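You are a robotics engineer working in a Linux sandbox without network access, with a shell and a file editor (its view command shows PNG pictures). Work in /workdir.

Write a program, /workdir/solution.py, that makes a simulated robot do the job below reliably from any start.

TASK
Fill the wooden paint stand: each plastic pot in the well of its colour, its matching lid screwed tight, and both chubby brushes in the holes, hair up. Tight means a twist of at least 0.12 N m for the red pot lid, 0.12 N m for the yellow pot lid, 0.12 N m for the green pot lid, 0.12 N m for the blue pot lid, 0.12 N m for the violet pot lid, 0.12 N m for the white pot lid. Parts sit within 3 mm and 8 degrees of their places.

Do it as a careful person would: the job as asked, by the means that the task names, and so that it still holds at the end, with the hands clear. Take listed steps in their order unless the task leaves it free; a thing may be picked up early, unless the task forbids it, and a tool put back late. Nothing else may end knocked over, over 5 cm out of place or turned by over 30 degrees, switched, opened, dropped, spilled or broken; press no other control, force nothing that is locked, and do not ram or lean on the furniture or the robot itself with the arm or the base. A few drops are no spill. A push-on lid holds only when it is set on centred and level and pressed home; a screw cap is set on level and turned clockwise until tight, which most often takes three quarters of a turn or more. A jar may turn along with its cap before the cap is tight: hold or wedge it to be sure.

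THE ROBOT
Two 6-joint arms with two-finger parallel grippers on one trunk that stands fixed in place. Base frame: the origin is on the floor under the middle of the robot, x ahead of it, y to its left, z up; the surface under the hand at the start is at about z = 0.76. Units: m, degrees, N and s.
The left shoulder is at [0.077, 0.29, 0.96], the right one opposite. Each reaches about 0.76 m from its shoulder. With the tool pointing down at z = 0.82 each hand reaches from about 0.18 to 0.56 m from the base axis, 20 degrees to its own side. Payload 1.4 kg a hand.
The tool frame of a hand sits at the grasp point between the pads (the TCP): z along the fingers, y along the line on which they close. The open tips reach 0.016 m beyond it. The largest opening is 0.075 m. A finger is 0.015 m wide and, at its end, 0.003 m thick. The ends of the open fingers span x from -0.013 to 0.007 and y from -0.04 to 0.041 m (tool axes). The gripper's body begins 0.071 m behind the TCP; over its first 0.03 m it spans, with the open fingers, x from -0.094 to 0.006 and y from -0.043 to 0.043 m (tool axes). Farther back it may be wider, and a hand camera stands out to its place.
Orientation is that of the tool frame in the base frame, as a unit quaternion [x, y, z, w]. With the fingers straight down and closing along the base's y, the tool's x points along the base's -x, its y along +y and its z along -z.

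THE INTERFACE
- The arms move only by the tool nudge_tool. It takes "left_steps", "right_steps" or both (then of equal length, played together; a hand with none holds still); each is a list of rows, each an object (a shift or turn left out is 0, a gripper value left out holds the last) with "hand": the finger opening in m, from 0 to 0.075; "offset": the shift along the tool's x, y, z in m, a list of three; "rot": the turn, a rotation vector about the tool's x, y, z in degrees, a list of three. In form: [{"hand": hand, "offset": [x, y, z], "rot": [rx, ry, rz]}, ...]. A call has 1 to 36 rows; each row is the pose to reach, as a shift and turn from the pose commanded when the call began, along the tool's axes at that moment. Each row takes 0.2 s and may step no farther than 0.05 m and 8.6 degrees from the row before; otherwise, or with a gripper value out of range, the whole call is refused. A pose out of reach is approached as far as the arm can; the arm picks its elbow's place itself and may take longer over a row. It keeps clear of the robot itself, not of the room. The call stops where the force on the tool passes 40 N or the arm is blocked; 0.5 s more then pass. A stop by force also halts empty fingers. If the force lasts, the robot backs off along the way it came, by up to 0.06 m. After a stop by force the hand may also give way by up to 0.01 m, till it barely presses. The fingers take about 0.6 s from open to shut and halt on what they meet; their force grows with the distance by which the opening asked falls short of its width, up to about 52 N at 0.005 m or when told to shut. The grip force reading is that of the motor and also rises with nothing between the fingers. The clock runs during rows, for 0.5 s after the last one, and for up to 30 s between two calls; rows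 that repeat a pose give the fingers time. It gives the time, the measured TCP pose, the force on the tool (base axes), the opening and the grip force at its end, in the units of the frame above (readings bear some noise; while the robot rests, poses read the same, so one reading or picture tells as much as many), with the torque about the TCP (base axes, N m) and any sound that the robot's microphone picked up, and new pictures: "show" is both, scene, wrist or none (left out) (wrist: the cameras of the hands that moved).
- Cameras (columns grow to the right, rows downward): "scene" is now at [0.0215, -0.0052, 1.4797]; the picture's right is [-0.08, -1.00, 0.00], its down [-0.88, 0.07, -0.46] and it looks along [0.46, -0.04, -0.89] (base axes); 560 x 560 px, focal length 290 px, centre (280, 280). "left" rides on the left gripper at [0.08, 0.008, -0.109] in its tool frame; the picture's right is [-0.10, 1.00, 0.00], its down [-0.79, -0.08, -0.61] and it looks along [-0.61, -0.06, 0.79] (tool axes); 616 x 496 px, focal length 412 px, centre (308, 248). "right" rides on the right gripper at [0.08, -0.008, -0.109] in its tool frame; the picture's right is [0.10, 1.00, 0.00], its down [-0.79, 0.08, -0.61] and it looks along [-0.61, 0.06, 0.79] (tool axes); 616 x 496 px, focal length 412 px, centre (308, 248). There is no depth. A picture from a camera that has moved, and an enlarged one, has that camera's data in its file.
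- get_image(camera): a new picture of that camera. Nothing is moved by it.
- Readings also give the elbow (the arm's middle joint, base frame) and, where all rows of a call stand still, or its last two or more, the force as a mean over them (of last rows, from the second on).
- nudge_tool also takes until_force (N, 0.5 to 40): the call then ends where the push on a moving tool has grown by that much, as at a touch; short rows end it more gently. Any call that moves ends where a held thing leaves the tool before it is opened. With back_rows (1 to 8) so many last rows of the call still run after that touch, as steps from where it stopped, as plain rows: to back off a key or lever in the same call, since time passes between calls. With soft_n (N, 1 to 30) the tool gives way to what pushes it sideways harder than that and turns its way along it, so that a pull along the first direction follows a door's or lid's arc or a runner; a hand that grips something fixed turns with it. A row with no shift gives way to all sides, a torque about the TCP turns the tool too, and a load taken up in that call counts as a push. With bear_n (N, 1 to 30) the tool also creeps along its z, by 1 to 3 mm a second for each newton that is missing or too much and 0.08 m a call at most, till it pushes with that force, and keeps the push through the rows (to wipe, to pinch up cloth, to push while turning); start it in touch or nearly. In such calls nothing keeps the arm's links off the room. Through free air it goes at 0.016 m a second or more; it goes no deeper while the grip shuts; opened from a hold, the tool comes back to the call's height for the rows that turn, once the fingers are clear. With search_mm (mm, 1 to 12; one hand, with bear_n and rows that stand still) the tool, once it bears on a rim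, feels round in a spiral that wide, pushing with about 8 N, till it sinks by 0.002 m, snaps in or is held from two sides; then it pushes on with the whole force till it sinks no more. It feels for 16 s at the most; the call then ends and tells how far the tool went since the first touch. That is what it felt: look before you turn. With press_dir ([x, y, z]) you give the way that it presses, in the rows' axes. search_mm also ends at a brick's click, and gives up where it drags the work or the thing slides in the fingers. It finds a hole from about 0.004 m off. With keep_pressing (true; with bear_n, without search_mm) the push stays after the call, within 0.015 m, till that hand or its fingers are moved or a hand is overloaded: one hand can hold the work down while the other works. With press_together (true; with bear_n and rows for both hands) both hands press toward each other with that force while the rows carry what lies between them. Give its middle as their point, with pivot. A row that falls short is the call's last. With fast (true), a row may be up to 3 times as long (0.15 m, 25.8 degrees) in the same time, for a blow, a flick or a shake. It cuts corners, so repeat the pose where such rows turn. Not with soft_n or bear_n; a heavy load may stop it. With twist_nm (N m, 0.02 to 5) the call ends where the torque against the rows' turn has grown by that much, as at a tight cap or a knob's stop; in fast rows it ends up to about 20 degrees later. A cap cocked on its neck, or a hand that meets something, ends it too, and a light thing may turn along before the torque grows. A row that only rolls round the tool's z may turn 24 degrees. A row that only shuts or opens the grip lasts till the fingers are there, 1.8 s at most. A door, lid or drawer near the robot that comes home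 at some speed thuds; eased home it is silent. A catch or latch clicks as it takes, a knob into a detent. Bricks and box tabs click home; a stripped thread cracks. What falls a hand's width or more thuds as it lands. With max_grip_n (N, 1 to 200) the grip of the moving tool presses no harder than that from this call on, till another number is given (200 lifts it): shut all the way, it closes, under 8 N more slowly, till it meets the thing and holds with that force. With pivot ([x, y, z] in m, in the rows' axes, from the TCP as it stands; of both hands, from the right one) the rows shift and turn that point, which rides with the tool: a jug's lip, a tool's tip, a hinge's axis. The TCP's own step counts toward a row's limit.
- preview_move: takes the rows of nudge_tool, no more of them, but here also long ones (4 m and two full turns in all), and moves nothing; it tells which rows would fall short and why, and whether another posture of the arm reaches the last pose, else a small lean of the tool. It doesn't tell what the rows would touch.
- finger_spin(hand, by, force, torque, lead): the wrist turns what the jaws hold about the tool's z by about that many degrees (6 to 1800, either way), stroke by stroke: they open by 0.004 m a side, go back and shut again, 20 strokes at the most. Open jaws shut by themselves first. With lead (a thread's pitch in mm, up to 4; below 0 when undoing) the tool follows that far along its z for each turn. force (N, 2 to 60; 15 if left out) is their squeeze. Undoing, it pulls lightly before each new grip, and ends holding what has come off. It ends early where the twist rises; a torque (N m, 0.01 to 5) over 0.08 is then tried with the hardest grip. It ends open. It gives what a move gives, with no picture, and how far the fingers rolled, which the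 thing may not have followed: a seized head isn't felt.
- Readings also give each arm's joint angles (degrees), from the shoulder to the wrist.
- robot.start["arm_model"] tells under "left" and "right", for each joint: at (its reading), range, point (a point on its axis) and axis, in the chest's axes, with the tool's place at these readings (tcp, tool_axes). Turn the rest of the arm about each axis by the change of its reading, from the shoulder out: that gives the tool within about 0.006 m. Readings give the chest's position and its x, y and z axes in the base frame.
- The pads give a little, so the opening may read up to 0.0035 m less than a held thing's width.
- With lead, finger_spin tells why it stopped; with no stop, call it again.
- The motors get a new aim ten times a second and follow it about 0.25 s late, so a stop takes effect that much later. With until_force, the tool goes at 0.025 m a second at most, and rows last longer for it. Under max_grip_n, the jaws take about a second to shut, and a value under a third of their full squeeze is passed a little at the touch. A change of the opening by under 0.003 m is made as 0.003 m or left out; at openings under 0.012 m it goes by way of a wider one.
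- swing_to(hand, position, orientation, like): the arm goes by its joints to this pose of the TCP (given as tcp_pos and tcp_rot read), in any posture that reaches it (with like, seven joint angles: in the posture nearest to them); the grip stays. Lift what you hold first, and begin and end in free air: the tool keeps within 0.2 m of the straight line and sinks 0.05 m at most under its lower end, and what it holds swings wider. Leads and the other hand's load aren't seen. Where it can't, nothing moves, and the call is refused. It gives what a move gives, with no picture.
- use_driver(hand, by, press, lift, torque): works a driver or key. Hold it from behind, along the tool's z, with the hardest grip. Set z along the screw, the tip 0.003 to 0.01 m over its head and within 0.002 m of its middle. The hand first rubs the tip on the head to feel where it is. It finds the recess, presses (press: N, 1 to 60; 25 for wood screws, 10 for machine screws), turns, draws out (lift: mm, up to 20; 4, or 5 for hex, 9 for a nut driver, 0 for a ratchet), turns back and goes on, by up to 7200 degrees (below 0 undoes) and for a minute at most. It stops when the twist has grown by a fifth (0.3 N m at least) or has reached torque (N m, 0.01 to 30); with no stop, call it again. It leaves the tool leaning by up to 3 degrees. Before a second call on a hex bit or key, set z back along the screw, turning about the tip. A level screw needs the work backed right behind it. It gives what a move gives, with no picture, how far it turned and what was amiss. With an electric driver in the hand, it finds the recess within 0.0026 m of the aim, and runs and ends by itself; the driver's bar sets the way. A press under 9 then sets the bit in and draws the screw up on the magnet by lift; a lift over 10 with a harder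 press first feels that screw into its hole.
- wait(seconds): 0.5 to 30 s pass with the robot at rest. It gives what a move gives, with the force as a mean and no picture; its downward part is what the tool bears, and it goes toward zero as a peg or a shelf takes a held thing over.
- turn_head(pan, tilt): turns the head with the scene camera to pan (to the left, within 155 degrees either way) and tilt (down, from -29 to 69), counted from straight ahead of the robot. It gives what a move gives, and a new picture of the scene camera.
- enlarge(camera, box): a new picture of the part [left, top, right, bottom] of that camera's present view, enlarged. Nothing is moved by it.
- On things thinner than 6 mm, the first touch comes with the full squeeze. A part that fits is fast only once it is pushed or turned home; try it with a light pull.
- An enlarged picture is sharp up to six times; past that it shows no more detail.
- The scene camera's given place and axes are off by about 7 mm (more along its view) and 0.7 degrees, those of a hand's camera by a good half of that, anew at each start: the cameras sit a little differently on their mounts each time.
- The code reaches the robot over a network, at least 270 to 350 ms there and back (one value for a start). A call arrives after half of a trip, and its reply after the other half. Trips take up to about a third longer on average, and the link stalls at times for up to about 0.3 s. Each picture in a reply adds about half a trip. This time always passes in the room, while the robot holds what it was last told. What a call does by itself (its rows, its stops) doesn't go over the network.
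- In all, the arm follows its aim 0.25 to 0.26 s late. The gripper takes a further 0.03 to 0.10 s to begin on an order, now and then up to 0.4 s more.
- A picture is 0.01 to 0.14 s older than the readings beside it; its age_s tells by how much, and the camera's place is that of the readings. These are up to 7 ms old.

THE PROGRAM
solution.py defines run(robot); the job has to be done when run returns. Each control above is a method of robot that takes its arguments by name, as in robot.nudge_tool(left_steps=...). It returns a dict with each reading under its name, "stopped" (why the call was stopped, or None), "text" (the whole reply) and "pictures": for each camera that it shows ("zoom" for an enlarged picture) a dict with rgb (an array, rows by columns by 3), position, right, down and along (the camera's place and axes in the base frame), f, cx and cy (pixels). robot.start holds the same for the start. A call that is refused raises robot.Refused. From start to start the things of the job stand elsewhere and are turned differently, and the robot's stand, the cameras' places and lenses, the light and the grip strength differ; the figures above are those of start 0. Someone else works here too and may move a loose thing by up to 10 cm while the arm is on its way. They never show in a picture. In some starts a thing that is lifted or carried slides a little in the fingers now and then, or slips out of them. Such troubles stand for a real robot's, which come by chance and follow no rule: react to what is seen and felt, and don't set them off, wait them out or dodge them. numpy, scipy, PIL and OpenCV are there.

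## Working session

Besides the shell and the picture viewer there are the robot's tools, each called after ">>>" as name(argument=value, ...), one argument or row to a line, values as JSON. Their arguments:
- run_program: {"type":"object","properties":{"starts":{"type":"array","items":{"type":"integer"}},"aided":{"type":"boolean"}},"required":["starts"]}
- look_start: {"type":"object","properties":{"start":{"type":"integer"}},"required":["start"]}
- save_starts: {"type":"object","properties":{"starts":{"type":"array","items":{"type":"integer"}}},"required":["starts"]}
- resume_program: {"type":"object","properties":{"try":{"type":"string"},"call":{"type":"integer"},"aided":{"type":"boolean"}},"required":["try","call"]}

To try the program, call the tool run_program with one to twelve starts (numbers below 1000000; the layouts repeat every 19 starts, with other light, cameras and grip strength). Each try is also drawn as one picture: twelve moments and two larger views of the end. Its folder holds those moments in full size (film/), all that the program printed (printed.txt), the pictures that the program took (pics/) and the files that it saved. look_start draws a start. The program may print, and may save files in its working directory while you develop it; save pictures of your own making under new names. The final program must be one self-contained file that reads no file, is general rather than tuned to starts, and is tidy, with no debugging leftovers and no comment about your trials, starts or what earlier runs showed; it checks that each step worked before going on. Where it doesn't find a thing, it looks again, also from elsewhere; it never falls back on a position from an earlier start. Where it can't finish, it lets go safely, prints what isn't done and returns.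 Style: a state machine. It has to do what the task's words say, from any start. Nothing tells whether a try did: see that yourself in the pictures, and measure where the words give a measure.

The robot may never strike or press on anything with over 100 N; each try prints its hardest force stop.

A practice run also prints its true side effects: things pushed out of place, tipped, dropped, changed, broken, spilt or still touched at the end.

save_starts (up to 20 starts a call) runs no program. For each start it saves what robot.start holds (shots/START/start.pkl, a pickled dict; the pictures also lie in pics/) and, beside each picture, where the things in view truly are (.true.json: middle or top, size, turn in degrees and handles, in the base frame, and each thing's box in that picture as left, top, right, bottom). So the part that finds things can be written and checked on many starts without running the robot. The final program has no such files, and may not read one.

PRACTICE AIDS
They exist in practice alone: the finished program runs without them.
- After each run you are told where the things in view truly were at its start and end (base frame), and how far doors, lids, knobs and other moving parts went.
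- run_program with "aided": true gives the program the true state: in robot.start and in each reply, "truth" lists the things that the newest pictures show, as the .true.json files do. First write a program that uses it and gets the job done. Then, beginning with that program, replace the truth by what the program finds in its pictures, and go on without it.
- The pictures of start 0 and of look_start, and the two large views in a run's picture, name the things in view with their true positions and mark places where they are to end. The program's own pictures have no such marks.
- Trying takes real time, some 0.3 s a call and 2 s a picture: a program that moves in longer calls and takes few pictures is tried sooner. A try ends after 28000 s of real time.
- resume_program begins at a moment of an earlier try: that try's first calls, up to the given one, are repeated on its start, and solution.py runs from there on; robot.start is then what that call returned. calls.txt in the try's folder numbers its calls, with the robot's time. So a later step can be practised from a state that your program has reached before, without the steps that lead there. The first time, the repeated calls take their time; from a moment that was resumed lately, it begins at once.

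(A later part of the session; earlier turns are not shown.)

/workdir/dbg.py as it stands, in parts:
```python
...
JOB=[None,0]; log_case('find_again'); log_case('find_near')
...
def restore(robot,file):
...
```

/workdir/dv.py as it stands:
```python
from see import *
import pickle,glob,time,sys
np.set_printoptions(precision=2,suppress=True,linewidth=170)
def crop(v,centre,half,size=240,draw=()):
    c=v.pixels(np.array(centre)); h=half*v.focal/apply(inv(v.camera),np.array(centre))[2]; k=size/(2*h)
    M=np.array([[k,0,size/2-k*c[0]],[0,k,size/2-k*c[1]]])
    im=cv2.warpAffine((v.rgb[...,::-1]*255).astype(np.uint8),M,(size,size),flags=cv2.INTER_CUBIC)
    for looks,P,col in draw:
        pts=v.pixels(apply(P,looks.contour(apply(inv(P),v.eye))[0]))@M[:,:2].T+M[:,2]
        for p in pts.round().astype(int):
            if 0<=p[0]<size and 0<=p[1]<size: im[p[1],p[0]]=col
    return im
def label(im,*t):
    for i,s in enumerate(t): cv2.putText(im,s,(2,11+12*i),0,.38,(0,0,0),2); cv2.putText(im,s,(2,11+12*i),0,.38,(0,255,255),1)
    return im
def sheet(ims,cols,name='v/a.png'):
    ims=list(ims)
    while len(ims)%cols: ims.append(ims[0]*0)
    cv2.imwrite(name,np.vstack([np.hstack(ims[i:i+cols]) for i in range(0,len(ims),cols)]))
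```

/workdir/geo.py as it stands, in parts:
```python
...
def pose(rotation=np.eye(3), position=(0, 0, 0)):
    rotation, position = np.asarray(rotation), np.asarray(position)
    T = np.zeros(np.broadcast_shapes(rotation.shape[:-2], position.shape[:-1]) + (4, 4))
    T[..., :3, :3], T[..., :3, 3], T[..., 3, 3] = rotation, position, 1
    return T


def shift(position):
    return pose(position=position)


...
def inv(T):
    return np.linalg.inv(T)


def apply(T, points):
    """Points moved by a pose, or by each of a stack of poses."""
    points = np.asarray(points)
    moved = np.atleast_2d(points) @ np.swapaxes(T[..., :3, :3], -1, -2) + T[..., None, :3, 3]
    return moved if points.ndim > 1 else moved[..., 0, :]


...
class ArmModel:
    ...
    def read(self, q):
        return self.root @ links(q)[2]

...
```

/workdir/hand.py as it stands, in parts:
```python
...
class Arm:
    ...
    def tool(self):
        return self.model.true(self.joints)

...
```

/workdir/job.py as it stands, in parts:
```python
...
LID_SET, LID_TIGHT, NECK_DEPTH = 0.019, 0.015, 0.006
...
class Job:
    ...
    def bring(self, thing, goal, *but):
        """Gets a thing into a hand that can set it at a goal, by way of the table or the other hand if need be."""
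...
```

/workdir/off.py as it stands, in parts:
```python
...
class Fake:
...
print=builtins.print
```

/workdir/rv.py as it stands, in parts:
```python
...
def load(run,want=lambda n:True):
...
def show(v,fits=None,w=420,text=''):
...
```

```bash
cd /workdir && sed -n 371,730p job.py; cat dbg.py off.py mk.sh rv.py
```

```text
            final = {arm: self.rate_at(arm, thing, goal, grasps, *but).max(1) for arm in self.arms}
            staged = thing.kind == 'brush' or (not holder and stands_at(thing, spot))
            interim = {arm: -np.inf if staged else self.rate_at(arm, thing, spot, grasps).max(1) for arm in self.arms}
            leaves_top_free = grasps[:, 2, 2] * (thing.kind != 'brush') - 30 * grasps[:, 2, 3] * (thing.kind == 'pot')
            prospects = {arm: np.maximum(2 * final[arm] - 0.5, np.maximum(interim[arm], leaves_top_free - 3)) for arm in self.arms}
            if not holder:
                self.pick_up(thing, prospects)
            elif not staged and self.rate_load(holder, spot).max() > 0.5:
                self.set_down(holder, spot)
            else:
                self.meet(holder, prospects[self.other(holder)])
                holder.release()
                self.park(holder)
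                self.measure_load(self.other(holder))
        raise Trouble(f'no grip on the {thing} suits its place')

    def land(self, arm, goal):
        """Brings the load's foot to a pose; the joints stick and slip, so that may take several approaches."""
        foot = SIZES[arm.load.kind][1] * Z
        for count in range(4):
            if count:
                arm.move(shift(0.016 * Z) @ arm.aim, 0.005)
            arm.glide(goal @ inv(arm.grip), 0.005)
            if norm((apply(arm.load_pose, foot) - apply(goal, foot))[:2]) < 0.0009:
                break

    def insert(self, arm, goal, depth, tries):
        """Lowers the load to a goal of which the last depth lies in or over another part; tells if it went home.

        Where it meets the rim it is tried a little aside, first along the line of sight, which pictures tell worst.
        """
        goal, ahead = aligned(arm.load_pose, goal), 0.002 * unit(arm.camera[:3, 2] * [1, 1, 0])
        for beside in np.r_[[0 * Z], apply(spin(np.array([0.0, 180, 60, 240, 120, 300])), ahead)][:tries]:
            self.land(arm, shift(beside + (depth + 0.004) * Z) @ goal)
            arm.press(min(depth, 0.008) + 0.012)
            if depth > 0.008 and arm.load_pose[2, 3] - goal[2, 3] < depth - 0.003:
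                arm.press(depth - 0.006)
            arm.check_grip(arm.load)
            self.landed = beside
            if arm.load_pose[2, 3] - goal[2, 3] < min(depth / 2, 0.005):
                return True
            arm.move(shift((depth + 0.022) * Z) @ goal @ inv(arm.grip), 0.005)
        return False

    def twirl(self, arm, lid, stroke, grasp):
        """Turns a lid in strokes, pressing so that its pot stays; a jar that turns as a whole soon walks off."""
        turned, first = 0, lid.pose
        while True:
            arm.glide(lid.pose @ stroke[0] @ grasp, 0.006)
            arm.shut_on(lid)
            held, centre = inv(lid.pose @ stroke[0]) @ arm.tool, shift(arm.load_pose[:3, 3])
            arm.press(0.025)
            for part in np.array_split(stroke[1:], (len(stroke) + 8) // 10):
                arm.go(shift(-0.028 * Z) @ centre @ part @ held)
                turned += STROKE_STEP * len(part)
                lid.pose = shift(arm.load_pose[:3, 3])
                if turned > TABLE_TURN or (turned > 150 and norm((lid.pose - first)[:2, 3]) > 0.012):
                    return arm.move(arm.tool, 0.005)
            arm.move(arm.tool, 0.005)
            arm.load = None
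            arm.set_opening(lid.opening)
            arm.go(shift(0.012 * Z) @ lid.pose @ stroke[::-1] @ grasp)

    def wring(self, arm, helper):
        """Turns a lid through one stroke while the helper holds the pot and feels the twist; tells if it came tight."""
        helper.settle()
        axis, start, idle = arm.load_pose, arm.aim, helper.torque
        turned, twists = 0, [0]
        while turned < AIR_TURN:
            turned += 3 if twists[-1] < SLIP_TWIST else 1.5
            arm.go([axis @ spin(-turned) @ inv(axis) @ start])
            helper.check_grip(helper.load)
            twists.append(abs(helper.torque - idle))
            if twists[-1] > STOP_TWIST or min(twists[-10:]) > SLIP_TWIST:
                print('  twists', turned, ' '.join('%d' % (100 * t) for t in twists))
                return True
        print('  twists', turned, ' '.join('%d' % (100 * t) for t in twists))
        arm.set_opening(helper.load.opening)
        arm.go(axis @ spin(np.arange(-turned, 10, STROKE_STEP)) @ inv(axis) @ start)
        arm.glide(axis @ inv(arm.grip))
        arm.set_opening(0)
        arm.check_grip(helper.load)
        return False

    # ------------------------------------------------------------ states: each gives the next one

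    def set_up(self):
        """Finds the stand, whose place sets the frame of all later measures."""
        for arm in self.arms:
            self.park(arm)
        pan, tilt = [(0, 60), (15, 52), (-15, 66)][self.troubles[None] % 3]
        head = camera_pose(self.robot.turn_head(pan=pan, tilt=tilt)['pictures']['scene'])
        middle = shift([0.48, 0, STAND_TOP])
        view = self.cameras['scene'].view(head, apply(middle, box((-0.23, -0.25, 0), (0.23, 0.25, 0))))
        seen = find_stand(view, spot_stand(view, middle, 0.3, range(-30, 31, 6)), 0.03, HEAD_LEEWAY)
        if seen is None:
            raise Trouble('the stand is not seen')
        stand = aligned(seen, shift(view.at_height(seen[:3, 3], STAND_TOP)))
        self.table, self.head = Table(stand), stand @ inv(seen) @ head
        return self.survey

    def survey(self):
        """Looks the table over with the head."""
        for arm in self.arms:
            self.park(arm)
        table = self.table
        corners = [apply(table.bench, box((-0.2, y - 0.2, 0), (0.16, y + 0.2, 0))) for y in (0, 0.36, -0.36)]
        areas = [(self.look_down(around), around) for around in corners]
        seen = find_stand(areas[0][0], table.stand, 0.12, HEAD_LEEWAY)
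        if seen is not None:
            stand = aligned(seen, shift(areas[0][0].at_height(seen[:3, 3], STAND_TOP)))
            if norm(apply(stand, circle(0.1)) - apply(table.stand, circle(0.1))).max() > 0.003:
                for thing in self.done:
                    thing.pose = stand @ inv(table.stand) @ thing.pose
                table.stand = stand
        self.confirm(areas)
        self.search(areas)
        return self.calibrate if len(self.calibrated) < 2 else self.choose

    def calibrate(self):
        """Learns an arm's errors from pictures of the stand."""
        arm = next(arm for arm in self.arms if arm not in self.calibrated)
        stand, joints, cameras, miss = self.table.stand, [], [], 1
        arm.model.errors = arm.model.MEAN
        for way in CALIBRATION_VIEWS:
            self.go_over(arm, stand[:3, 3] + 0.02 * Y, *way)
            view = self.look(arm)
            seen = find_stand(view, spot_stand(view, stand, 0.05, range(-9, 10, 3)), 0.05, spread(0.01, [5, 5, 10]))
            if seen is not None:
                joints.append(arm.joints)
                cameras.append(stand @ inv(seen) @ view.camera)
                miss = arm.model.learn(np.array(joints), np.array(cameras))
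        if len(joints) < 5 or miss > 0.003:
            raise Trouble(f'the {arm.side} arm does not agree with its camera')
        self.calibrated.add(arm)
        self.park(arm)
        return self.calibrate if len(self.calibrated) < 2 else self.choose

    def undone(self):
        """The tasks that are left: colours, then brushes."""
        table = self.table
        return [colour for colour, group in table.paints.items() if group[0] not in self.done] + [brush for brush in table.brushes if brush not in self.done]

    def choose(self):
        """Keeps to a task through three troubles, then tries the others first; standing brushes would be in the way."""
        tasks = [task for task in self.undone() if self.troubles[task] < PATIENCE]
        self.task = min(tasks, key=lambda task: self.troubles[task] // 3 + 1.5 * (task not in WELLS), default=None)
        group = self.table.paints.get(self.task, [self.task])
        if any(arm.load and arm.load not in group for arm in self.arms):
            return self.put_aside
        if self.task is None:
            return None
        if any(thing.pose is None for thing in group):
            return self.seek
        if self.task in self.table.brushes:
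            return self.plant_brush
        return self.seat_jar if self.task in self.tight else self.stage_pot

    def seek(self):
        """Looks for missing things farther out with the head, then from the hands."""
        table = self.table
        for arm, way in [(None, 0), *product(self.arms, [(-0.08, 0.04), (0.08, 0.04), (0.08, 0.3), (-0.1, 0.3)])]:
            if arm is None:
                corners = [apply(table.bench, box((x - 0.2, y - 0.2, 0), (x + 0.2, y + 0.2, 0))) for x, y in product((-0.05, 0.25), (-0.55, -0.18, 0.18, 0.55))]
                self.search([(self.look_down(around), around) for around in corners])
            elif not arm.load:
                middle = apply(table.bench, [way[0], way[1] * arm.sign, 0])
                self.park(self.other(arm))
                self.go_over(arm, middle, 0, 15, 0, 0.29)
                self.search([(self.look(arm), middle + box((-0.16, -0.2, 0), (0.16, 0.2, 0)))])
            missing = [str(thing) for thing in table.paints.get(self.task, [self.task]) if thing.pose is None]
            if not missing:
                return self.choose
        self.troubles[self.task] += 2
        self.barren.clear()
        raise Trouble('not found: ' + ', '.join(missing))

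    def stage_pot(self):
        """Stands the pot where a hand can turn a lid on it."""
        pot, *lid = self.table.paints[self.task]
        spot = self.table.spot(pot, -0.04)
        if self.holder(pot) or not stands_at(pot, spot):
            if lid and self.holder(lid[0]):
                return self.put_aside
            self.set_down(self.bring(pot, spot), spot)
        return self.set_lid if lid else self.screw_lid

    def set_lid(self):
        pot, lid = self.table.paints[self.task]
        arm = self.bring(lid, shift(pot.pose[:3, 3] + LID_SET * Z), pot)
        goal = self.hover(arm, shift(pot.pose[:3, 3] + LID_SET * Z), pot, unveil=True)
        above = arm.aim
        for _ in range(3):
            self.measure_load(arm)
            view = self.look(arm, apply(pot.pose, pot.outline() * 1.7)).behind([lid])
            self.find_resting([view], pot)
            if angle(pot.pose[:3, 2], Z) > 15:
                raise Trouble(f'the {pot} does not stand')
            pot.pose = seat(view, pot, shift(pot.pose[:3, 3]), TABLE)
            goal = aligned(goal, shift(pot.pose[:3, 3] + LID_SET * Z))
            self.covered.add(self.task)
            if self.insert(arm, goal, NECK_DEPTH, 3):
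                arm.release()
                self.table.paints[self.task] = [Thing('jar', self.task, shift([*lid.pose[:2, 3], pot.pose[2, 3]]))]
                return self.screw_lid
            arm.move(above, 0.008)
        raise Trouble(f'the {lid} does not go onto its pot')

    def screw_lid(self):
        """Screws the lid most of the way on, and sees that the pot comes along when it is lifted."""
        jar = self.table.paints[self.task][0]
        lid = Thing('lid', jar.colour, shift(jar.pose[:3, 3] + LID_SET * Z))
        grasp = pose(DOWN, 0.0115 * Z)
        strokes = {arm: arm.stroke(lid.pose, grasp, self.table.obstacles(jar)) for arm in self.arms}
        arm = max(self.arms, key=lambda arm: min(len(strokes[arm]), 36) - 5 * norm(arm.tool[:3, 3] - lid.pose[:3, 3]))
        stroke = strokes[arm]
        if len(stroke) < 12:
            raise Trouble(f'no hand can turn the {lid}')
        self.park(self.other(arm))
        arm.set_opening(lid.opening)
        self.travel(arm, shift(0.045 * Z) @ lid.pose @ stroke[0] @ grasp)
        place, merit = find_near([self.look_at(arm, lid, 0.015)], lid, lid.pose, spread([0.01, 0.01, 0.002], 3), arm.tool)
        if merit < CLOSE_MERIT:
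            raise Trouble(f'the {lid} is not on its pot')
        lid.pose = shift(place[:3, 3])
        self.twirl(arm, lid, stroke, grasp)
        pot = Thing('pot', jar.colour, shift([*lid.pose[:2, 3], jar.pose[2, 3]]))
        arm.load, arm.grip = jar, arm.grip @ shift(-LID_TIGHT * Z)
        arm.move(shift(0.05 * Z) @ arm.aim, 0.006)
        if find_again([self.look(arm, apply(pot.pose, pot.outline() * 1.7))], pot)[1] > CLOSE_MERIT:
            arm.load, arm.grip = lid, arm.grip @ shift(LID_TIGHT * Z)
            self.table.paints[self.task] = [pot, lid]
            raise Trouble(f'the {lid} has not taken hold')
        self.measure_load(arm)
        return self.tighten_lid

    def tighten_lid(self):
        """One hand holds the pot from below and feels the twist while the other turns the lid."""
        jar = self.table.paints[self.task][0]
        arm, grasps = self.holder(jar), GRASPS['jar'][0]
        helper = self.other(arm)
        self.meet(arm, np.where((grasps[:, 2, 2] > 0.999) & (grasps[:, 2, 3] < 0), 0, -np.inf), AIR_TURN)
        tight = any(self.wring(arm, helper) for _ in range(4))
        helper.release()
        self.park(helper)
        if not tight:
            raise Trouble(f'the {jar.colour} lid does not come tight')
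        self.tight.add(self.task)
        self.measure_load(arm)
        return self.seat_jar

    def seat_jar(self):
        jar = self.table.paints[self.task][0]
        home = self.table.homes(jar)[0]
        arm = self.bring(jar, home)
        home = self.hover(arm, home)
        above = arm.aim
        for _ in range(2):
            self.measure_load(arm)
            goal = inv(self.anchor(self.look(arm).behind([jar, *self.done]))) @ home
            if self.insert(arm, goal, WELL_DEPTH, 7):
                arm.release()
                jar.pose = home
                return self.inspect_jar
            arm.move(above, 0.008)
        raise Trouble(f'the {jar} does not go into its well')

    def inspect_jar(self):
        """Sees with the head, the hands clear, that the jar stands in its well."""
        jar = self.table.paints[self.task][0]
        for arm in self.arms:
            self.park(arm)
        place, merit = find_home([self.look_down(apply(jar.pose, jar.outline() * 1.3)).of(jar, self.done)], jar, jar.pose)
        print('  INSPECT', jar, '%.2f' % merit, (place - jar.pose)[:3, 3] * 1e3, 'tilt %.1f' % angle(place[:3, 2], Z))
        if merit < 0.4:
            raise Trouble(f'the {jar} is not seen in its well')
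        self.done.add(jar)
        return self.survey

    def plant_brush(self):
        brush = self.task
        home = next(home for home in self.table.homes(brush) if not self.table.taken(home[:3, 3], brush))
        arm = self.bring(brush, home)
        home, foot = self.hover(arm, home, height=HOLE_DEPTH + 0.035), SIZES['brush'][1] * Z
        for _ in range(3):
            arm.glide(shift((HOLE_DEPTH + 0.018) * Z) @ aligned(arm.load_pose, home) @ inv(arm.grip))
            brush.pose = expected = arm.load_pose
            self.find_held(self.views_of_brush(self.other(arm), brush, hole_of(home), arm.camera[:3, 3]), arm, spread(0.003, 3))
            arm.grip = inv(arm.tool) @ brush.pose
            if norm(apply(brush.pose, foot) - apply(expected, foot)) < 0.008 and self.insert(arm, home, HOLE_DEPTH, 7):
                upright = shift((apply(arm.load_pose, foot) - apply(home, foot)) * [1, 1, 0]) @ aligned(arm.load_pose, home)
                arm.glide(upright @ inv(arm.grip))
                arm.release()
                brush.pose = home
                return self.inspect_brush
        raise Trouble(f'the {brush} does not go into its hole')

    def inspect_brush(self):
        """Sees from two sides that the brush stands upright in its hole."""
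        brush, home = self.task, self.task.pose
        for arm in self.arms[::-1]:
            self.park(self.other(arm))
            place, merit = find_home(self.views_of_brush(arm, brush, hole_of(home), self.head[:3, 3]), brush, home)
            print('  INSPECT', brush, '%.2f' % merit, (place - home)[:3, 3] * 1e3, 'tilt %.1f' % angle(place[:3, 2], Z))
            if merit > 0.45 and norm((place - home)[:2, 3]) < 0.0025:
                self.done.add(brush)
                return self.survey
        brush.pose = place if merit > 0.45 else None
        raise Trouble(f'the {brush} does not stand upright in its hole')

    def recover(self):
        """Lets go of what is not properly held, and draws the fingers away from what they stand around."""
        for arm in self.arms[::1 if self.arms[0].load and self.arms[0].grip[2, 2] > 0 else -1]:
            thing = arm.load
            if thing and not arm.fits(thing):
                arm.load = None
                thing.pose = thing.pose if self.holder(thing) else None
                arm.withdraw(thing.opening)
            elif thing and (self.other(arm).load is thing or thing not in self.table.things()):
                arm.release()
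            elif not thing and self.table and any(other.distance(apply(arm.tool, 0.01 * Z)) < 0.012 for other in self.table.placed()):
                arm.withdraw(min(max(arm.opening + 0.012, 0.028), 0.075))
        return self.survey if self.table else self.set_up

    def put_aside(self):
        """Sets down what a hand holds on the free strip, standing or lying as its grip allows."""
        arm = next(arm for arm in self.arms if arm.load)
        thing = arm.load
        strip, handy = self.table.strip()
        lying = shift(thing.radius * Z) @ spin(np.array([0.0, 180, 90, 270])) @ spin(90.0, Y)
        standing = shift(-SIZES[thing.kind][1] * Z)
        stances = {'brush': lying[2:], 'lid': [standing, standing @ pose(DOWN)]}.get(thing.kind, [standing, *lying])
        places = (strip[::3, None] @ np.array(stances)).reshape(-1, 4, 4)
        rooms = clearance(places, thing.outline(), self.table.obstacles(thing), 0, 0.04)
        merits = 10 * rooms + (handy[::3, None] - 0.02 * np.arange(len(stances))).ravel() - 0.1 * np.abs(places[:, 1, 3])
        for drop, i in product((0.001, 0.006, 0.012, 0.02, 0.03), np.argsort(-merits)):
            goal = shift(drop * Z) @ places[i]
            if rooms[i] > 0.01 and np.isfinite(self.rate_load(arm, goal).max()):
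                arm.glide(self.hover(arm, goal, height=0.025) @ inv(arm.grip))
                arm.release()
                return self.survey
        raise Trouble(f'there is no place to put the {thing} down')

    def run(self, state):
        while state:
            try:
                state = state()
            except (Trouble, self.robot.Refused) as trouble:
                print('trouble:', trouble)
                self.troubles[self.task] += 1
                state = self.recover if self.troubles[self.task] < PATIENCE + 4 else None
        for task in self.undone() if self.table else ['the stand was not found']:
            print('not done:', task)


def run(robot):
    job = Job(robot)
    job.run(job.set_up)
from job import *
# ---- development harness (never part of the final program)
import pickle,time,os,glob,traceback
np.set_printoptions(precision=1,suppress=True,linewidth=170)
RESUME=PRE=None
import builtins
LOG=[]
def print(*a):
    LOG.append(' '.join(str(x) for x in a)); open('log.txt','a').write(LOG[-1]+'\n')
class Proxy:
    def __init__(s,robot,n=0): s.r=robot; s.n=n; s.start=robot.start; s.Refused=robot.Refused; s.truth={}; s.note(robot.start)
    def note(s,r):
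        for t in r.get('truth',[]) or []:
            s.truth[t['name']+(str(t['centre']) if 'chubby' in t['name'] else '')]=dict(t,n=s.n)
    def __getattr__(s,k):
        f=getattr(s.r,k)
        def call(**kw):
            s.n+=1; r=f(**kw); s.note(r); s.last=r
            odd=[l for l in r['text'].split('\n') if l.strip() and not l.startswith(('time:','left_','right_','chest','head pan','left joints allow','right joints allow'))]
            if odd and k not in('enlarge','get_image','turn_head'): print('  #%d SAYS'%s.n,k,' | '.join(odd)[:400])
            return r
        return call
def truth_of(P,th,kind=None):
    kind=kind or th.kind; name={'pot':'%s paint pot','jar':'%s paint pot','lid':'%s pot lid','brush':'%s paintbrush'}[kind]%th.colour
    c=[t for k,t in P.truth.items() if t['name']==name and t['n']>=P.n-1]
    return min(c,key=lambda t:norm(np.array(t['centre'])-th.pose[:3,3])) if c else None
def cmp(J,th):
    t=truth_of(J.robot,th)
    return 'm%.2f '%JOB[1]+('' if t is None else 'err %s tilt %.0f/%d'%((th.pose[:3,3]-t['centre']-J.off)*1e3,angle(th.pose[:3,2],Z),t['tilt']))
def wrap(name,after):
    f=getattr(Job,name)
    def g(J,*a,**k):
        r=f(J,*a,**k); after(J,r,*a); return r
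    g.__name__=name; setattr(Job,name,g)
def gd(arm):
    g=arm.grip; return 'grip %s lean %.0f/%.1f w %.1f'%(g[:3,3]*1e3,np.degrees(np.arctan2(g[0,2],-g[2,2])),np.degrees(g[1,2]),arm.opening*1e3)
wrap('find_resting',lambda J,r,views,th:print('  #%d rest'%J.robot.n,th,len(views),th.pose[:3,3]*1e3,cmp(J,th)))
wrap('find_held',lambda J,r,views,h,l:print('  #%d held'%J.robot.n,h.side,h.load,len(views),'moved',(inv(h.tool)@h.load.pose-h.grip)[:3,3]*1e3,'%.1f deg'%angle(h.load.pose[:3,2],h.load_pose[:3,2]),cmp(J,h.load)))
wrap('take',lambda J,r,arm,th,*a:print('  #%d take'%J.robot.n,arm.side,th,r and gd(arm)))
wrap('anchor',lambda J,r,v:print('  #%d anchor'%J.robot.n,(apply(r,J.table.stand[:3,3])-J.table.stand[:3,3])*1e3,np.degrees(untwist(r)[3:])))
wrap('insert',lambda J,r,arm,goal,d,n:print('  #%d INSERT'%J.robot.n,arm.side,arm.load,r,(arm.load_pose-goal)[:3,3]*1e3,'tilt %.1f'%angle(arm.load_pose[:3,2],Z),gd(arm),'beside',J.landed[:2]*1e3))
wrap('set_down',lambda J,r,arm,goal:print('  #%d down'%J.robot.n,arm.side,goal[:3,3]*1e3))
_view=Camera.view
def view(c,*a,**k):
    v=_view(c,*a,**k); v.n=c.robot.n
    VIEWS[v.n]=(v.camera.copy(),v.focal,v.centre,cv2.imencode('.png',(v.open*255).astype(np.uint8))[1],cv2.imencode('.jpg',(v.rgb[...,::-1]*255).round().astype(np.uint8),[1,97,cv2.IMWRITE_JPEG_SAMPLING_FACTOR,cv2.IMWRITE_JPEG_SAMPLING_FACTOR_444])[1],[])
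    return v
Camera.view=view
_fit=fit
def fit(views,looks,guess,*a,**k):
    r=_fit(views,looks,guess,*a,**k)
    for v in views:
        if hasattr(v,'n'): VIEWS[v.n][5].append((getattr(looks,'of','stand'),r[0],r[1]))
    return r
CASES=[]
def log_case(name):
    f=globals()[name]
    def g(views,thing,*a):
        r=f(views,thing,*a); t=thing.pose is not None and truth_of(JOB[0].robot,thing)
        CASES.append((name,[v.n for v in views],[v.camera for v in views],(thing.kind,thing.colour,thing.pose),a,r,t and (np.array(t['centre'])+JOB[0].off,t['tilt']))); JOB[1]=r[1]; return r
    globals()[name]=g
JOB=[None,0]; log_case('find_again'); log_case('find_near')
_looks_of=looks_of
def looks_of(th):
    l=_looks_of(th); l.of=(th.kind,th.colour); return l
VIEWS={}
def snapshot(J,state):
    r=J.robot
    def pid(o):
        return 'robot' if o is r else None
    with open('state_%04d_%s.pkl'%(r.n,state.__name__),'wb') as f:
        arms=[{k:v for k,v in vars(a).items() if k not in('robot','model','load','readings')}|{'errors':a.model.errors,'mount':a.model.nominal_mount,'load':a.load and J.table.things().index(a.load)} for a in J.arms]
        T=J.table; th=T.things() if T else []
        pickle.dump(dict(state=state.__name__,n=r.n,arms=arms,off=J.off,readings={k:v for k,v in J.arms[0].readings.items() if k not in('pictures','truth')},
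          firsts={k:c.first for k,c in J.cameras.items()},head=J.head,task=J.task if not isinstance(J.task,Thing) else th.index(J.task),
          table=T and dict(bench=T.bench,stand=T.stand,things=[(t.kind,t.colour,t.pose) for t in th]),
          cal=[a.side for a in J.calibrated],done=[th.index(t) for t in J.done],covered=J.covered,tight=J.tight),f)
def restore(robot,file):
    D=pickle.load(open(file,'rb')); P=Proxy(robot,D['n']); P.start=dict(D['readings'],pictures=D['firsts'])
    J=Job(P); T=J.table=Table(D['table']['bench']); T.stand=D['table']['stand']; th=[Thing(*t) for t in D['table']['things']]
    T.paints={c:[t for t in th if t.colour==c] for c in WELLS}; T.brushes=[t for t in th if t.kind=='brush']
    for a,d in zip(J.arms,D['arms']):
        a.model.errors,a.model.nominal_mount=d.pop('errors'),d.pop('mount'); l=d.pop('load'); vars(a).update(d); a.load=None if l is None else th[l]
    J.off,J.head,J.covered,J.tight=D['off'],D['head'],D['covered'],D['tight']; J.task=th[D['task']] if isinstance(D['task'],int) else D['task']
    [T.note(b,b.pose) for b in T.brushes if not any(a.load is b for a in J.arms)]
    J.calibrated={a for a in J.arms if a.side in D['cal']}; J.done={th[i] for i in D['done']}
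    return J,getattr(J,D['state'])
def run(robot):
    if RESUME: J,state=restore(robot,glob.glob(RESUME)[0])
    else: J=Job(Proxy(robot)); J.off=np.zeros(3); state=J.set_up
    JOB[0]=J
    if PRE: state=PRE(J) or state
    JOB[0]=J; t0=time.time(); names=('set_up survey calibrate choose stage_pot set_lid screw_lid tighten_lid seat_jar plant_brush recover put_aside seek inspect_jar inspect_brush').split()
    for name in names:
        if not hasattr(Job,name): continue
        def make(f,name):
            def g(J):
                if name!='choose': snapshot(J,g); print('#%d %s %s t=%.0f real=%.0f'%(J.robot.n,name,J.task or '',J.arms[0].readings['time'],time.time()-t0))
                r=f(J)
                if name=='set_up':
                    t=J.robot.truth.get('paint stand'); s=J.table.stand[:3,3]
                    J.off=s-np.r_[t['centre'][:2] if t else (round((s[0]-.365)/.05)*.05+.365,round(s[1]/.05)*.05),.788]; print('  stand',s*1e3,'off',J.off*1e3)
                if name=='survey': print('  lost',[str(t) for t in J.table.things() if t.pose is None])
                if STOP and STOP(J,name): return None
                return r
            g.__name__=name; return g
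        setattr(Job,name,make(getattr(Job,name),name))
    first=getattr(J,state.__name__); J.set_up_=J.set_up
    try: J.run(first)
    except Exception: print(traceback.format_exc())
    finally:
        pickle.dump(VIEWS,open('views.pkl','wb')); pickle.dump(CASES,open('cases.pkl','wb'))
        print('END #%d t=%.0f real=%.0f done %d troubles %d'%(J.robot.n,J.arms[0].readings['time'],time.time()-t0,len(J.done),sum(J.troubles.values())))
        builtins.print('\n'.join([l[:110] if 'Traceback' not in l else l[-500:] for l in LOG if l.startswith(('only','trouble','Traceback','END'))][-6:]))
STOP=None

def brush_first(J,k=0):
    J.task=J.table.brushes[k]; J.survey(); return J.plant_brush

_release=Arm.release
def release(arm):
    th=arm.load; _release(arm)
    if th.kind in('brush','jar') and th.pose[0,3]>JOB[0].table.stand[0,3]-.07 and th.pose[2,3]<.86 and JOB[0].robot.truth:
        P=JOB[0].robot; P.get_image(camera=arm.side); t=truth_of(P,th)
        if t: print('  SEATED',th,'off',min([(t['centre']+JOB[0].off-h[:3,3])*1e3 for h in JOB[0].table.homes(th)],key=norm),'tilt',t['tilt'])
Arm.release=release

_nudge=Arm.nudge
def nudge(arm,rows,**o):
    r=_nudge(arm,rows); d=untwist(inv(arm.command)@arm.read)
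    if norm(d[:3])>(.04 if arm.load else .016) or norm(d[3:])>.1: print('  #%d LAG'%arm.robot.n,arm.side,'cmd',arm.command[:3,3]*1e3,'read',arm.read[:3,3]*1e3,'deg',np.degrees(d[3:]),'q',np.degrees(arm.joints))
    return r
Arm.nudge=nudge

wrap('meet',lambda J,r,g,*a:print('  #%d met at'%J.robot.n,(g.load_pose[:3,3]-J.table.bench[:3,3]*[1,0,0])*1e3,'axis',g.load_pose[:3,2]))
# offline restore of a logged state
import sys,glob,types,re
src=open('solution.py').read(); exec(src)
class Fake:
    Refused=RuntimeError; start={}
def state(run,n):
    return restore(Fake(),glob.glob(f'runs/{run}*/state_%04d*.pkl'%n)[0])[0]
print=builtins.print
#!/bin/bash
# mk.sh [extra python lines...] : dev build
./build.sh geo.py plan.py hand.py see.py job.py dbg.py
for l in "$@"; do echo "$l" >> solution.py; done
python3 -m pyflakes solution.py 2>/dev/null | grep -v redefinition; python3 -c "import ast;ast.parse(open('solution.py').read())"
# rv.py RUN n n n ... : show logged views with the last fit drawn
from dv import *
def load(run,want=lambda n:True):
    V={}
    for n,(cam,f,c,op,im,fits) in pickle.load(open(glob.glob(f'runs/{run}*')[0]+'/views.pkl','rb')).items():
        if not want(n): continue
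        v=View(dict(rgb=cv2.imdecode(im,1)[...,::-1],f=f,cx=c[0]+.5,cy=c[1]+.5),cam); v.open=(cv2.imdecode(op,0)>0).astype(np.float32); v.fits=fits; V[n]=v
    for c in pickle.load(open(glob.glob(f'runs/{run}*')[0]+'/cases.pkl','rb')):
        for n in c[1]:
            if c[5][0] is not None and n in V: V[n].fits.append((c[3][:2],c[5][0],c[5][1]))
    return V
def show(v,fits=None,w=420,text=''):
    im=(v.rgb[...,::-1]*255).astype(np.uint8).copy(); k=w/im.shape[1]; im=cv2.resize(im,None,fx=k,fy=k,interpolation=cv2.INTER_AREA)
    op=cv2.resize(v.open,im.shape[1::-1]); im[(op>0.05)&(op<.95)]=(0,255,0)
    for of,P,s in (v.fits[-1:] if fits is None else fits):
        looks=StandLooks() if of=='stand' else looks_of(Thing(*of,None))
        for p in ((v.pixels(apply(P,looks.contour(apply(inv(P),v.eye))[0]))+.5)*k-.5).round().astype(int):
            if 0<=p[0]<im.shape[1] and 0<=p[1]<im.shape[0]: im[p[1]:p[1]+2,p[0]:p[0]+2]=(0,255,255)
        text+=' %.2f'%s
    out=np.zeros((int(w*496/616)+1,w,3),np.uint8) if v.rgb.shape[0]!=v.rgb.shape[1] else np.zeros((w,w,3),np.uint8); out[:im.shape[0]]=im[:out.shape[0]]
    return label(out,text)
if __name__=='__main__':
    rs=[tuple(map(int,(a+'-'+a).split('-')[:2])) for a in sys.argv[2:]]
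    V=load(sys.argv[1],lambda n:any(lo<=n<=hi for lo,hi in rs)); ns=[]
    for a in sys.argv[2:]:
        lo,hi=map(int,(a+'-'+a).split('-')[:2]); ns+=[n for n in V if lo<=n<=hi]
    w=420 if len(ns)<=9 else 320
    ims=[show(V[n],w=w,text=str(n)) for n in ns]; h=max(i.shape[0] for i in ims)
    sheet([np.pad(i,((0,h-i.shape[0]),(0,0),(0,0))) for i in ims],min(len(ims),3 if len(ns)<=9 else 4))
```

```bash
cd /workdir && ls runs | tail -14; grep -n -E "^ *#(5[0-3][0-9]) |trouble" runs/037_start3/log.txt | head -40; echo; grep -n -E "^ *#(2[7-9][0-9]|30[0-9]) |^#(2[7-9][0-9]|30[0-9]) |trouble" runs/037_start9/log.txt | head -40
```

```text
036_start6
036_start7
037_start1
037_start10
037_start11
037_start12
037_start13
037_start15
037_start16
037_start3
037_start4
037_start6
037_start8
037_start9
89:  #501 held left violet pot 1 moved [-0.5  0.1  0.4] 1.3 deg m0.92 err [1.4 2.6 1.6] tilt 2/1
90:  #505 held left violet pot 1 moved [-0.1  0.   0.1] 0.1 deg m0.87 err [-0.5  0.1  0.1] tilt 0/1
91:  #511 down left [285.5 -37.9 779. ]
92:#511 set_lid violet t=1037 real=1037
93:  #518 rest violet lid 1 [ 484.1 -180.5  772. ] m0.88 err [-1.3 -2.3 -0. ] tilt 20/20
94:  #521 rest violet lid 2 [ 484.7 -180.9  771.5] m0.91 err [-0.7 -2.7 -0.5] tilt 20/20
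95:trouble: the right hand, 0 mm open, does not hold the violet lid
96:#528 recover violet t=1075 real=1054
97:#530 survey violet t=1079 real=1055
99:#535 stage_pot violet t=1086 real=1063
100:#535 set_lid violet t=1086 real=1063
101:trouble: no hand can get at the violet lid
102:#535 recover violet t=1086 real=1065
103:#535 survey violet t=1086 real=1065
105:#538 stage_pot violet t=1086 real=1071
106:#538 set_lid violet t=1086 real=1071
107:trouble: no hand can get at the violet lid
108:#538 recover violet t=1086 real=1074
109:#538 survey violet t=1086 real=1074
220:trouble: no hand can get at the violet lid
226:trouble: no hand can get at the violet lid
232:trouble: no hand can get at the violet lid
268:trouble: no hand can get at the violet lid
274:trouble: no hand can get at the violet lid
280:trouble: no hand can get at the violet lid
285:END #1311 t=2531 real=1835 done 7 troubles 9

50:  #271 held left green pot 1 moved [-1.1  0.2  2.4] 1.3 deg m0.92 err [-2.7 -0.7 -0.1] tilt 2/1
51:  #274 held left green pot 1 moved [-0.3 -0.   0.4] 0.0 deg m0.93 err [-0.8 -2.  -0.8] tilt 0/2
52:  #280 down left [330.8 -42.4 779. ]
53:#280 set_lid green t=591 real=670
54:  #286 rest green lid 1 [ 540.5 -427.6  773.9] m0.93 err [ 2.7 -1.5  1.9] tilt 21/20
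55:  #289 rest green lid 2 [ 540.9 -428.7  772.1] m0.90 err [ 3.  -2.6  0.1] tilt 20/20
56:trouble: the right hand, 0 mm open, does not hold the green lid
57:#296 recover green t=625 real=693
58:#298 survey green t=628 real=695
60:#302 stage_pot green t=633 real=704
61:#302 set_lid green t=633 real=704
62:trouble: no hand can get at the green lid
63:#302 recover green t=633 real=705
64:#302 survey green t=633 real=705
66:#305 stage_pot green t=633 real=712
67:#305 set_lid green t=633 real=712
68:trouble: no hand can get at the green lid
69:#305 recover green t=633 real=714
70:#305 survey green t=633 real=714
72:#308 stage_pot violet t=633 real=721
207:trouble: no hand can get at the green lid
213:trouble: no hand can get at the green lid
219:trouble: no hand can get at the green lid
255:trouble: no hand can get at the green lid
261:trouble: no hand can get at the green lid
267:trouble: no hand can get at the green lid
272:END #1262 t=2353 real=1694 done 7 troubles 9
```

```bash
cd /workdir && python3 rv.py 037_start9 284-300 && sed -n 280,302p runs/037_start9/calls.txt | cut -c1-220
```

```text
280 591.3 s nudge_tool
281 598.4 s nudge_tool
282 601.1 s nudge_tool
283 602.3 s nudge_tool
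284 607.8 s nudge_tool
285 609.1 s wait
286 609.5 s enlarge
287 613.3 s nudge_tool
288 614.7 s wait
289 615.1 s enlarge
290 616.9 s nudge_tool
291 618.0 s nudge_tool
292 619.2 s nudge_tool
293 620.5 s nudge_tool
294 621.8 s nudge_tool
295 623.0 s nudge_tool
296 624.7 s nudge_tool
297 626.1 s nudge_tool
298 628.2 s nudge_tool
299 632.7 s nudge_tool
300 633.1 s enlarge
301 633.8 s enlarge
302 634.4 s enlarge
```

View /workdir/v/a.png

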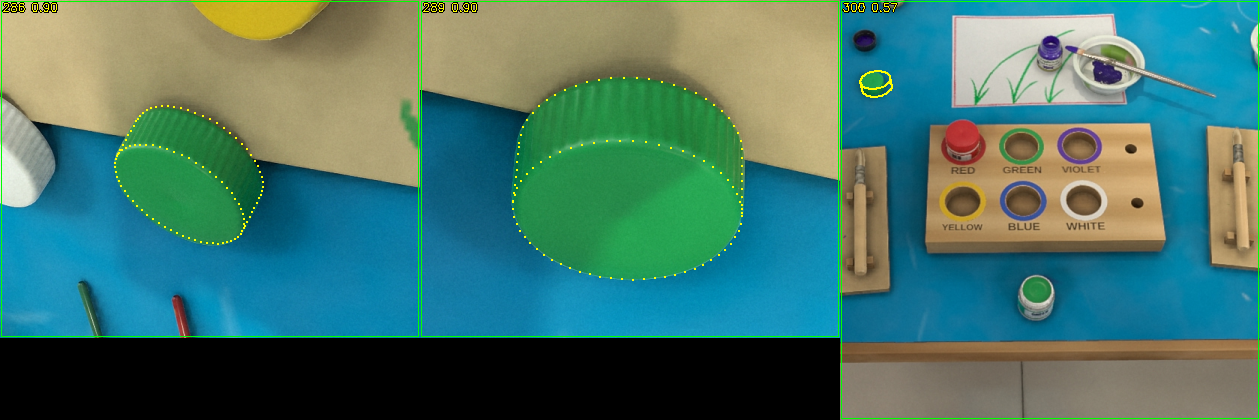

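```bash
cd /workdir && cat > t31.py <<'E'
exec(open('off.py').read())
for run,n,col in (('037_start9',280,'green'),('037_start3',511,'violet')):
    J=restore(Fake(),glob.glob(f'runs/{run}/state_%04d_set_lid.pkl'%n)[0])[0]
    JOB[0]=J
    pot,lid=J.table.paints[col]
    class Stop(Exception): pass
    def take(arm,thing,tool,find,tilts):
        print(arm.side,'lid',thing.pose[:3,3]*1e3,'axis',thing.pose[:3,2]*100,'bench',J.table.bench[:3,3]*1e3)
        print('tool pos',tool[:3,3]*1e3,'x',tool[:3,0]*100,'y',tool[:3,1]*100,'z',tool[:3,2]*100)
        print('grasp',(inv(tool)@thing.pose)[:3,3]*1e3,(inv(tool)@thing.pose)[:3,2]*100)
        for s in (1,-1):
            print('tip',apply(tool,[[-.006,s*.0265,.016],[.006,s*.0265,.016]])*1e3)
        raise Stop
    J.take=take; J.park=lambda a:None
    try: J.bring(lid,shift(pot.pose[:3,3]+LID_SET*Z),pot)
    except Stop: pass
E
python3 t31.py; ls runs/037_start9/film | head -20
```

```text
right lid [ 539.8 -424.1  771.7] axis [33.4 -4.9 94.1] bench [465.9 -51.1 788. ]
tool pos [ 538.6 -424.9  783.4] x [-98.3  -2.6 -18.4] y [-3.9 99.7  6.5] z [ 18.2   7.1 -98.1]
grasp [ 1.  -0.  11.7] [-50.   -0.  -86.6]
tip [[ 546.4 -397.2  770.6]
 [ 534.6 -397.5  768.4]]
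tip [[ 548.4 -450.1  767.1]
 [ 536.6 -450.4  764.9]]
right lid [ 482.4 -178.2  772.1] axis [35.6  0.7 93.4] bench [421.4  50.8 788. ]
tool pos [ 482.9 -177.9  784. ] x [-99.8   5.   -3. ] y [ 5.1 99.8 -2.7] z [  2.8  -2.8 -99.9]
grasp [ 0.8 -0.  11.8] [-38.3   0.  -92.4]
tip [[ 490.6 -152.2  767.5]
 [ 478.7 -151.6  767.1]]
tip [[ 488.  -205.1  768.9]
 [ 476.  -204.5  768.5]]
00_0s.png
01_81s.png
02_144s.png
03_230s.png
04_358s.png
05_560s.png
06_858s.png
07_1056s.png
08_1308s.png
09_1608s.png
10_1982s.png
11_2367s.png
```

```bash
cd /workdir && grep -n -A22 "plant_brush" runs/037_start8/log.txt | tail -60 | head -48 | cut -c1-170; echo; grep -n -B6 -A10 "not where it was" runs/037_start15/log.txt | cut -c1-170 | head -60
```

```text
214-#1143 recover chubby brush t=2240 real=1659
215-#1143 survey chubby brush t=2240 real=1659
216-  lost []
217:#1148 plant_brush chubby brush t=2249 real=1681
218-trouble: the chubby brush is not where it was
219-#1153 recover chubby brush t=2270 real=1688
220-#1153 survey chubby brush t=2270 real=1688
221-  lost []
222:#1158 plant_brush chubby brush t=2279 real=1705
223-trouble: the chubby brush is not where it was
224-#1163 recover chubby brush t=2300 real=1711
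225-#1163 survey chubby brush t=2300 real=1711
226-  lost ['chubby brush']
227:#1168 plant_brush chubby brush t=2308 real=1724
228-  #1173 rest chubby brush 1 [399.  134.  783.9] m0.79 err [-3.1  3.6 -0.1] tilt 92/90
229-  #1176 rest chubby brush 2 [398.8 132.7 784.8] m0.82 err [-3.2  2.3  0.8] tilt 90/90
230-  #1183 take left chubby brush grip [40.9 -0.  11.1] lean -83/0.0 w 10.0
231-  #1192 anchor [1.4 0.4 1.1] [ 0.2  0.1 -0.1]
232-  #1195 anchor [1.  0.8 0.3] [ 0.2 -0.2 -0. ]
233-  #1197 held left chubby brush 2 moved [4.8 0.6 3.2] 0.8 deg m0.79 err [ 0.7  0.9 -1.6] tilt 1/0
234-  #1216 INSERT left chubby brush True [ 4.2 -3.2 -0.2] tilt 1.4 grip [45.7  0.6 14.3] lean -83/0.8 w 10.0 beside [ 1.5 -1.4]
235-  SEATED chubby brush off [-0.4 -0.1  1. ] tilt 0
236-#1220 inspect_brush chubby brush t=2416 real=1772
237-  #1225 anchor [0.4 1.3 1.6] [0.5 0.2 0.1]
238-  #1229 anchor [-0.7  1.6  0.1] [ 0.3 -0.1  0. ]
239-  INSPECT chubby brush 0.93 [-0.4 -0.2 -1. ] tilt 0.2
240-#1231 survey chubby brush t=2452 real=1783
241-  lost []
242:#1234 plant_brush chubby brush t=2452 real=1799
243-trouble: no hand can get at the chubby brush
244-#1234 recover chubby brush t=2452 real=1801
245-#1234 survey chubby brush t=2452 real=1801
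246-  lost []
247:#1237 plant_brush chubby brush t=2452 real=1808
248-trouble: no hand can get at the chubby brush
249-#1237 recover chubby brush t=2452 real=1810
250-#1237 survey chubby brush t=2452 real=1810
251-  lost []
252:#1240 plant_brush chubby brush t=2452 real=1814
253-trouble: no hand can get at the chubby brush
254-#1240 recover chubby brush t=2452 real=1816
255-#1240 survey chubby brush t=2452 real=1816
256-  lost []
257:#1243 plant_brush chubby brush t=2452 real=1819
258-trouble: no hand can get at the chubby brush
259-#1243 recover chubby brush t=2452 real=1821
260-#1243 survey chubby brush t=2452 real=1821
261-  lost []

237-  SEATED red jar off [ 0.1 -0.1  0. ] tilt 0
238-#1247 inspect_jar red t=2485 real=1788
239-  INSPECT red jar 0.63 [-1.   0.2 -0.1] tilt 1.3
240-#1251 survey red t=2501 real=1792
241-  lost []
242-#1254 plant_brush chubby brush t=2501 real=1798
243:trouble: the chubby brush is not where it was
244-#1259 recover chubby brush t=2516 real=1804
245-#1259 survey chubby brush t=2516 real=1804
246-  lost []
247-#1264 plant_brush chubby brush t=2525 real=1815
248:trouble: the chubby brush is not where it was
249-#1269 recover chubby brush t=2544 real=1822
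250-#1269 survey chubby brush t=2544 real=1822
251-  lost []
252-#1274 plant_brush chubby brush t=2553 real=1840
253:trouble: the chubby brush is not where it was
254-#1279 recover chubby brush t=2574 real=1851
255-#1279 survey chubby brush t=2574 real=1851
256-  lost ['chubby brush']
257-#1284 plant_brush chubby brush t=2582 real=1876
258-  #1289 rest chubby brush 1 [378.4 137.6 785.7] m0.74 err [-2.5 -1.6  1.7] tilt 92/90
259-  #1292 rest chubby brush 2 [380.1 139.4 783.9] m0.74 err [-0.8  0.2 -0.1] tilt 91/90
260-  #1299 take left chubby brush grip [41.3 -0.  10.6] lean -83/-0.0 w 10.1
261-  #1307 anchor [ 0.9 -1.1  0.1] [ 0.2  0.1 -0.3]
262-  #1311 anchor [ 1.1 -0.3 -1.7] [ 0.1 -0.  -0.1]
263-  #1313 held left chubby brush 2 moved [ 0.1  1.1 -0.6] 0.8 deg m0.86 err [ 1.   0.3 -0.9] tilt 1/1
```

```bash
cd /workdir && python3 rv.py 037_start8 1132-1152; ls runs/037_start8 | head -8
```

```text
calls.txt
cases.pkl
film
film.png
log.txt
pics
printed.txt
solution.py
```

View /workdir/v/a.png

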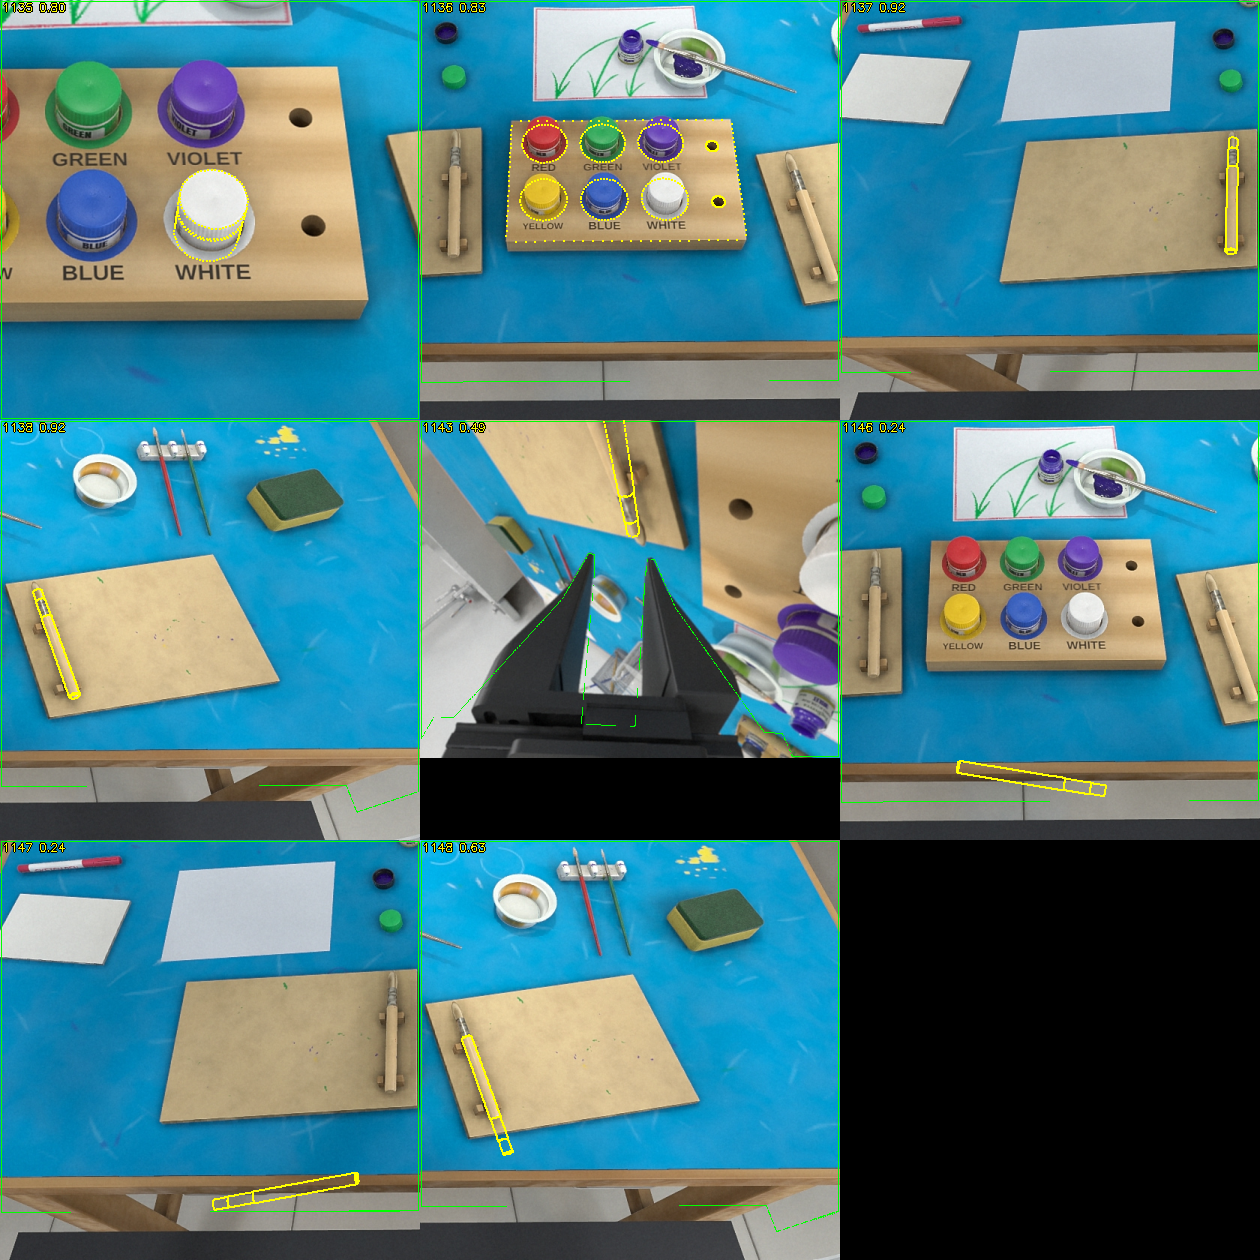

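```bash
cd /workdir && cat > t32.py <<'E'
from rv import *
ims=[]
for run,ns in (('037_start8',(1143,1153,1163)),('037_start15',(1259,1269,1279))):
    V=load(run,lambda n:n in ns)
    for n in ns: ims.append(show(V[n],w=500,text=str(n)))
sheet(ims,3)
E
python3 t32.py; cat dv.py | head -30
```

```text
from see import *
import pickle,glob,time,sys
np.set_printoptions(precision=2,suppress=True,linewidth=170)
def crop(v,centre,half,size=240,draw=()):
    c=v.pixels(np.array(centre)); h=half*v.focal/apply(inv(v.camera),np.array(centre))[2]; k=size/(2*h)
    M=np.array([[k,0,size/2-k*c[0]],[0,k,size/2-k*c[1]]])
    im=cv2.warpAffine((v.rgb[...,::-1]*255).astype(np.uint8),M,(size,size),flags=cv2.INTER_CUBIC)
    for looks,P,col in draw:
        pts=v.pixels(apply(P,looks.contour(apply(inv(P),v.eye))[0]))@M[:,:2].T+M[:,2]
        for p in pts.round().astype(int):
            if 0<=p[0]<size and 0<=p[1]<size: im[p[1],p[0]]=col
    return im
def label(im,*t):
    for i,s in enumerate(t): cv2.putText(im,s,(2,11+12*i),0,.38,(0,0,0),2); cv2.putText(im,s,(2,11+12*i),0,.38,(0,255,255),1)
    return im
def sheet(ims,cols,name='v/a.png'):
    ims=list(ims)
    while len(ims)%cols: ims.append(ims[0]*0)
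    cv2.imwrite(name,np.vstack([np.hstack(ims[i:i+cols]) for i in range(0,len(ims),cols)]))
```

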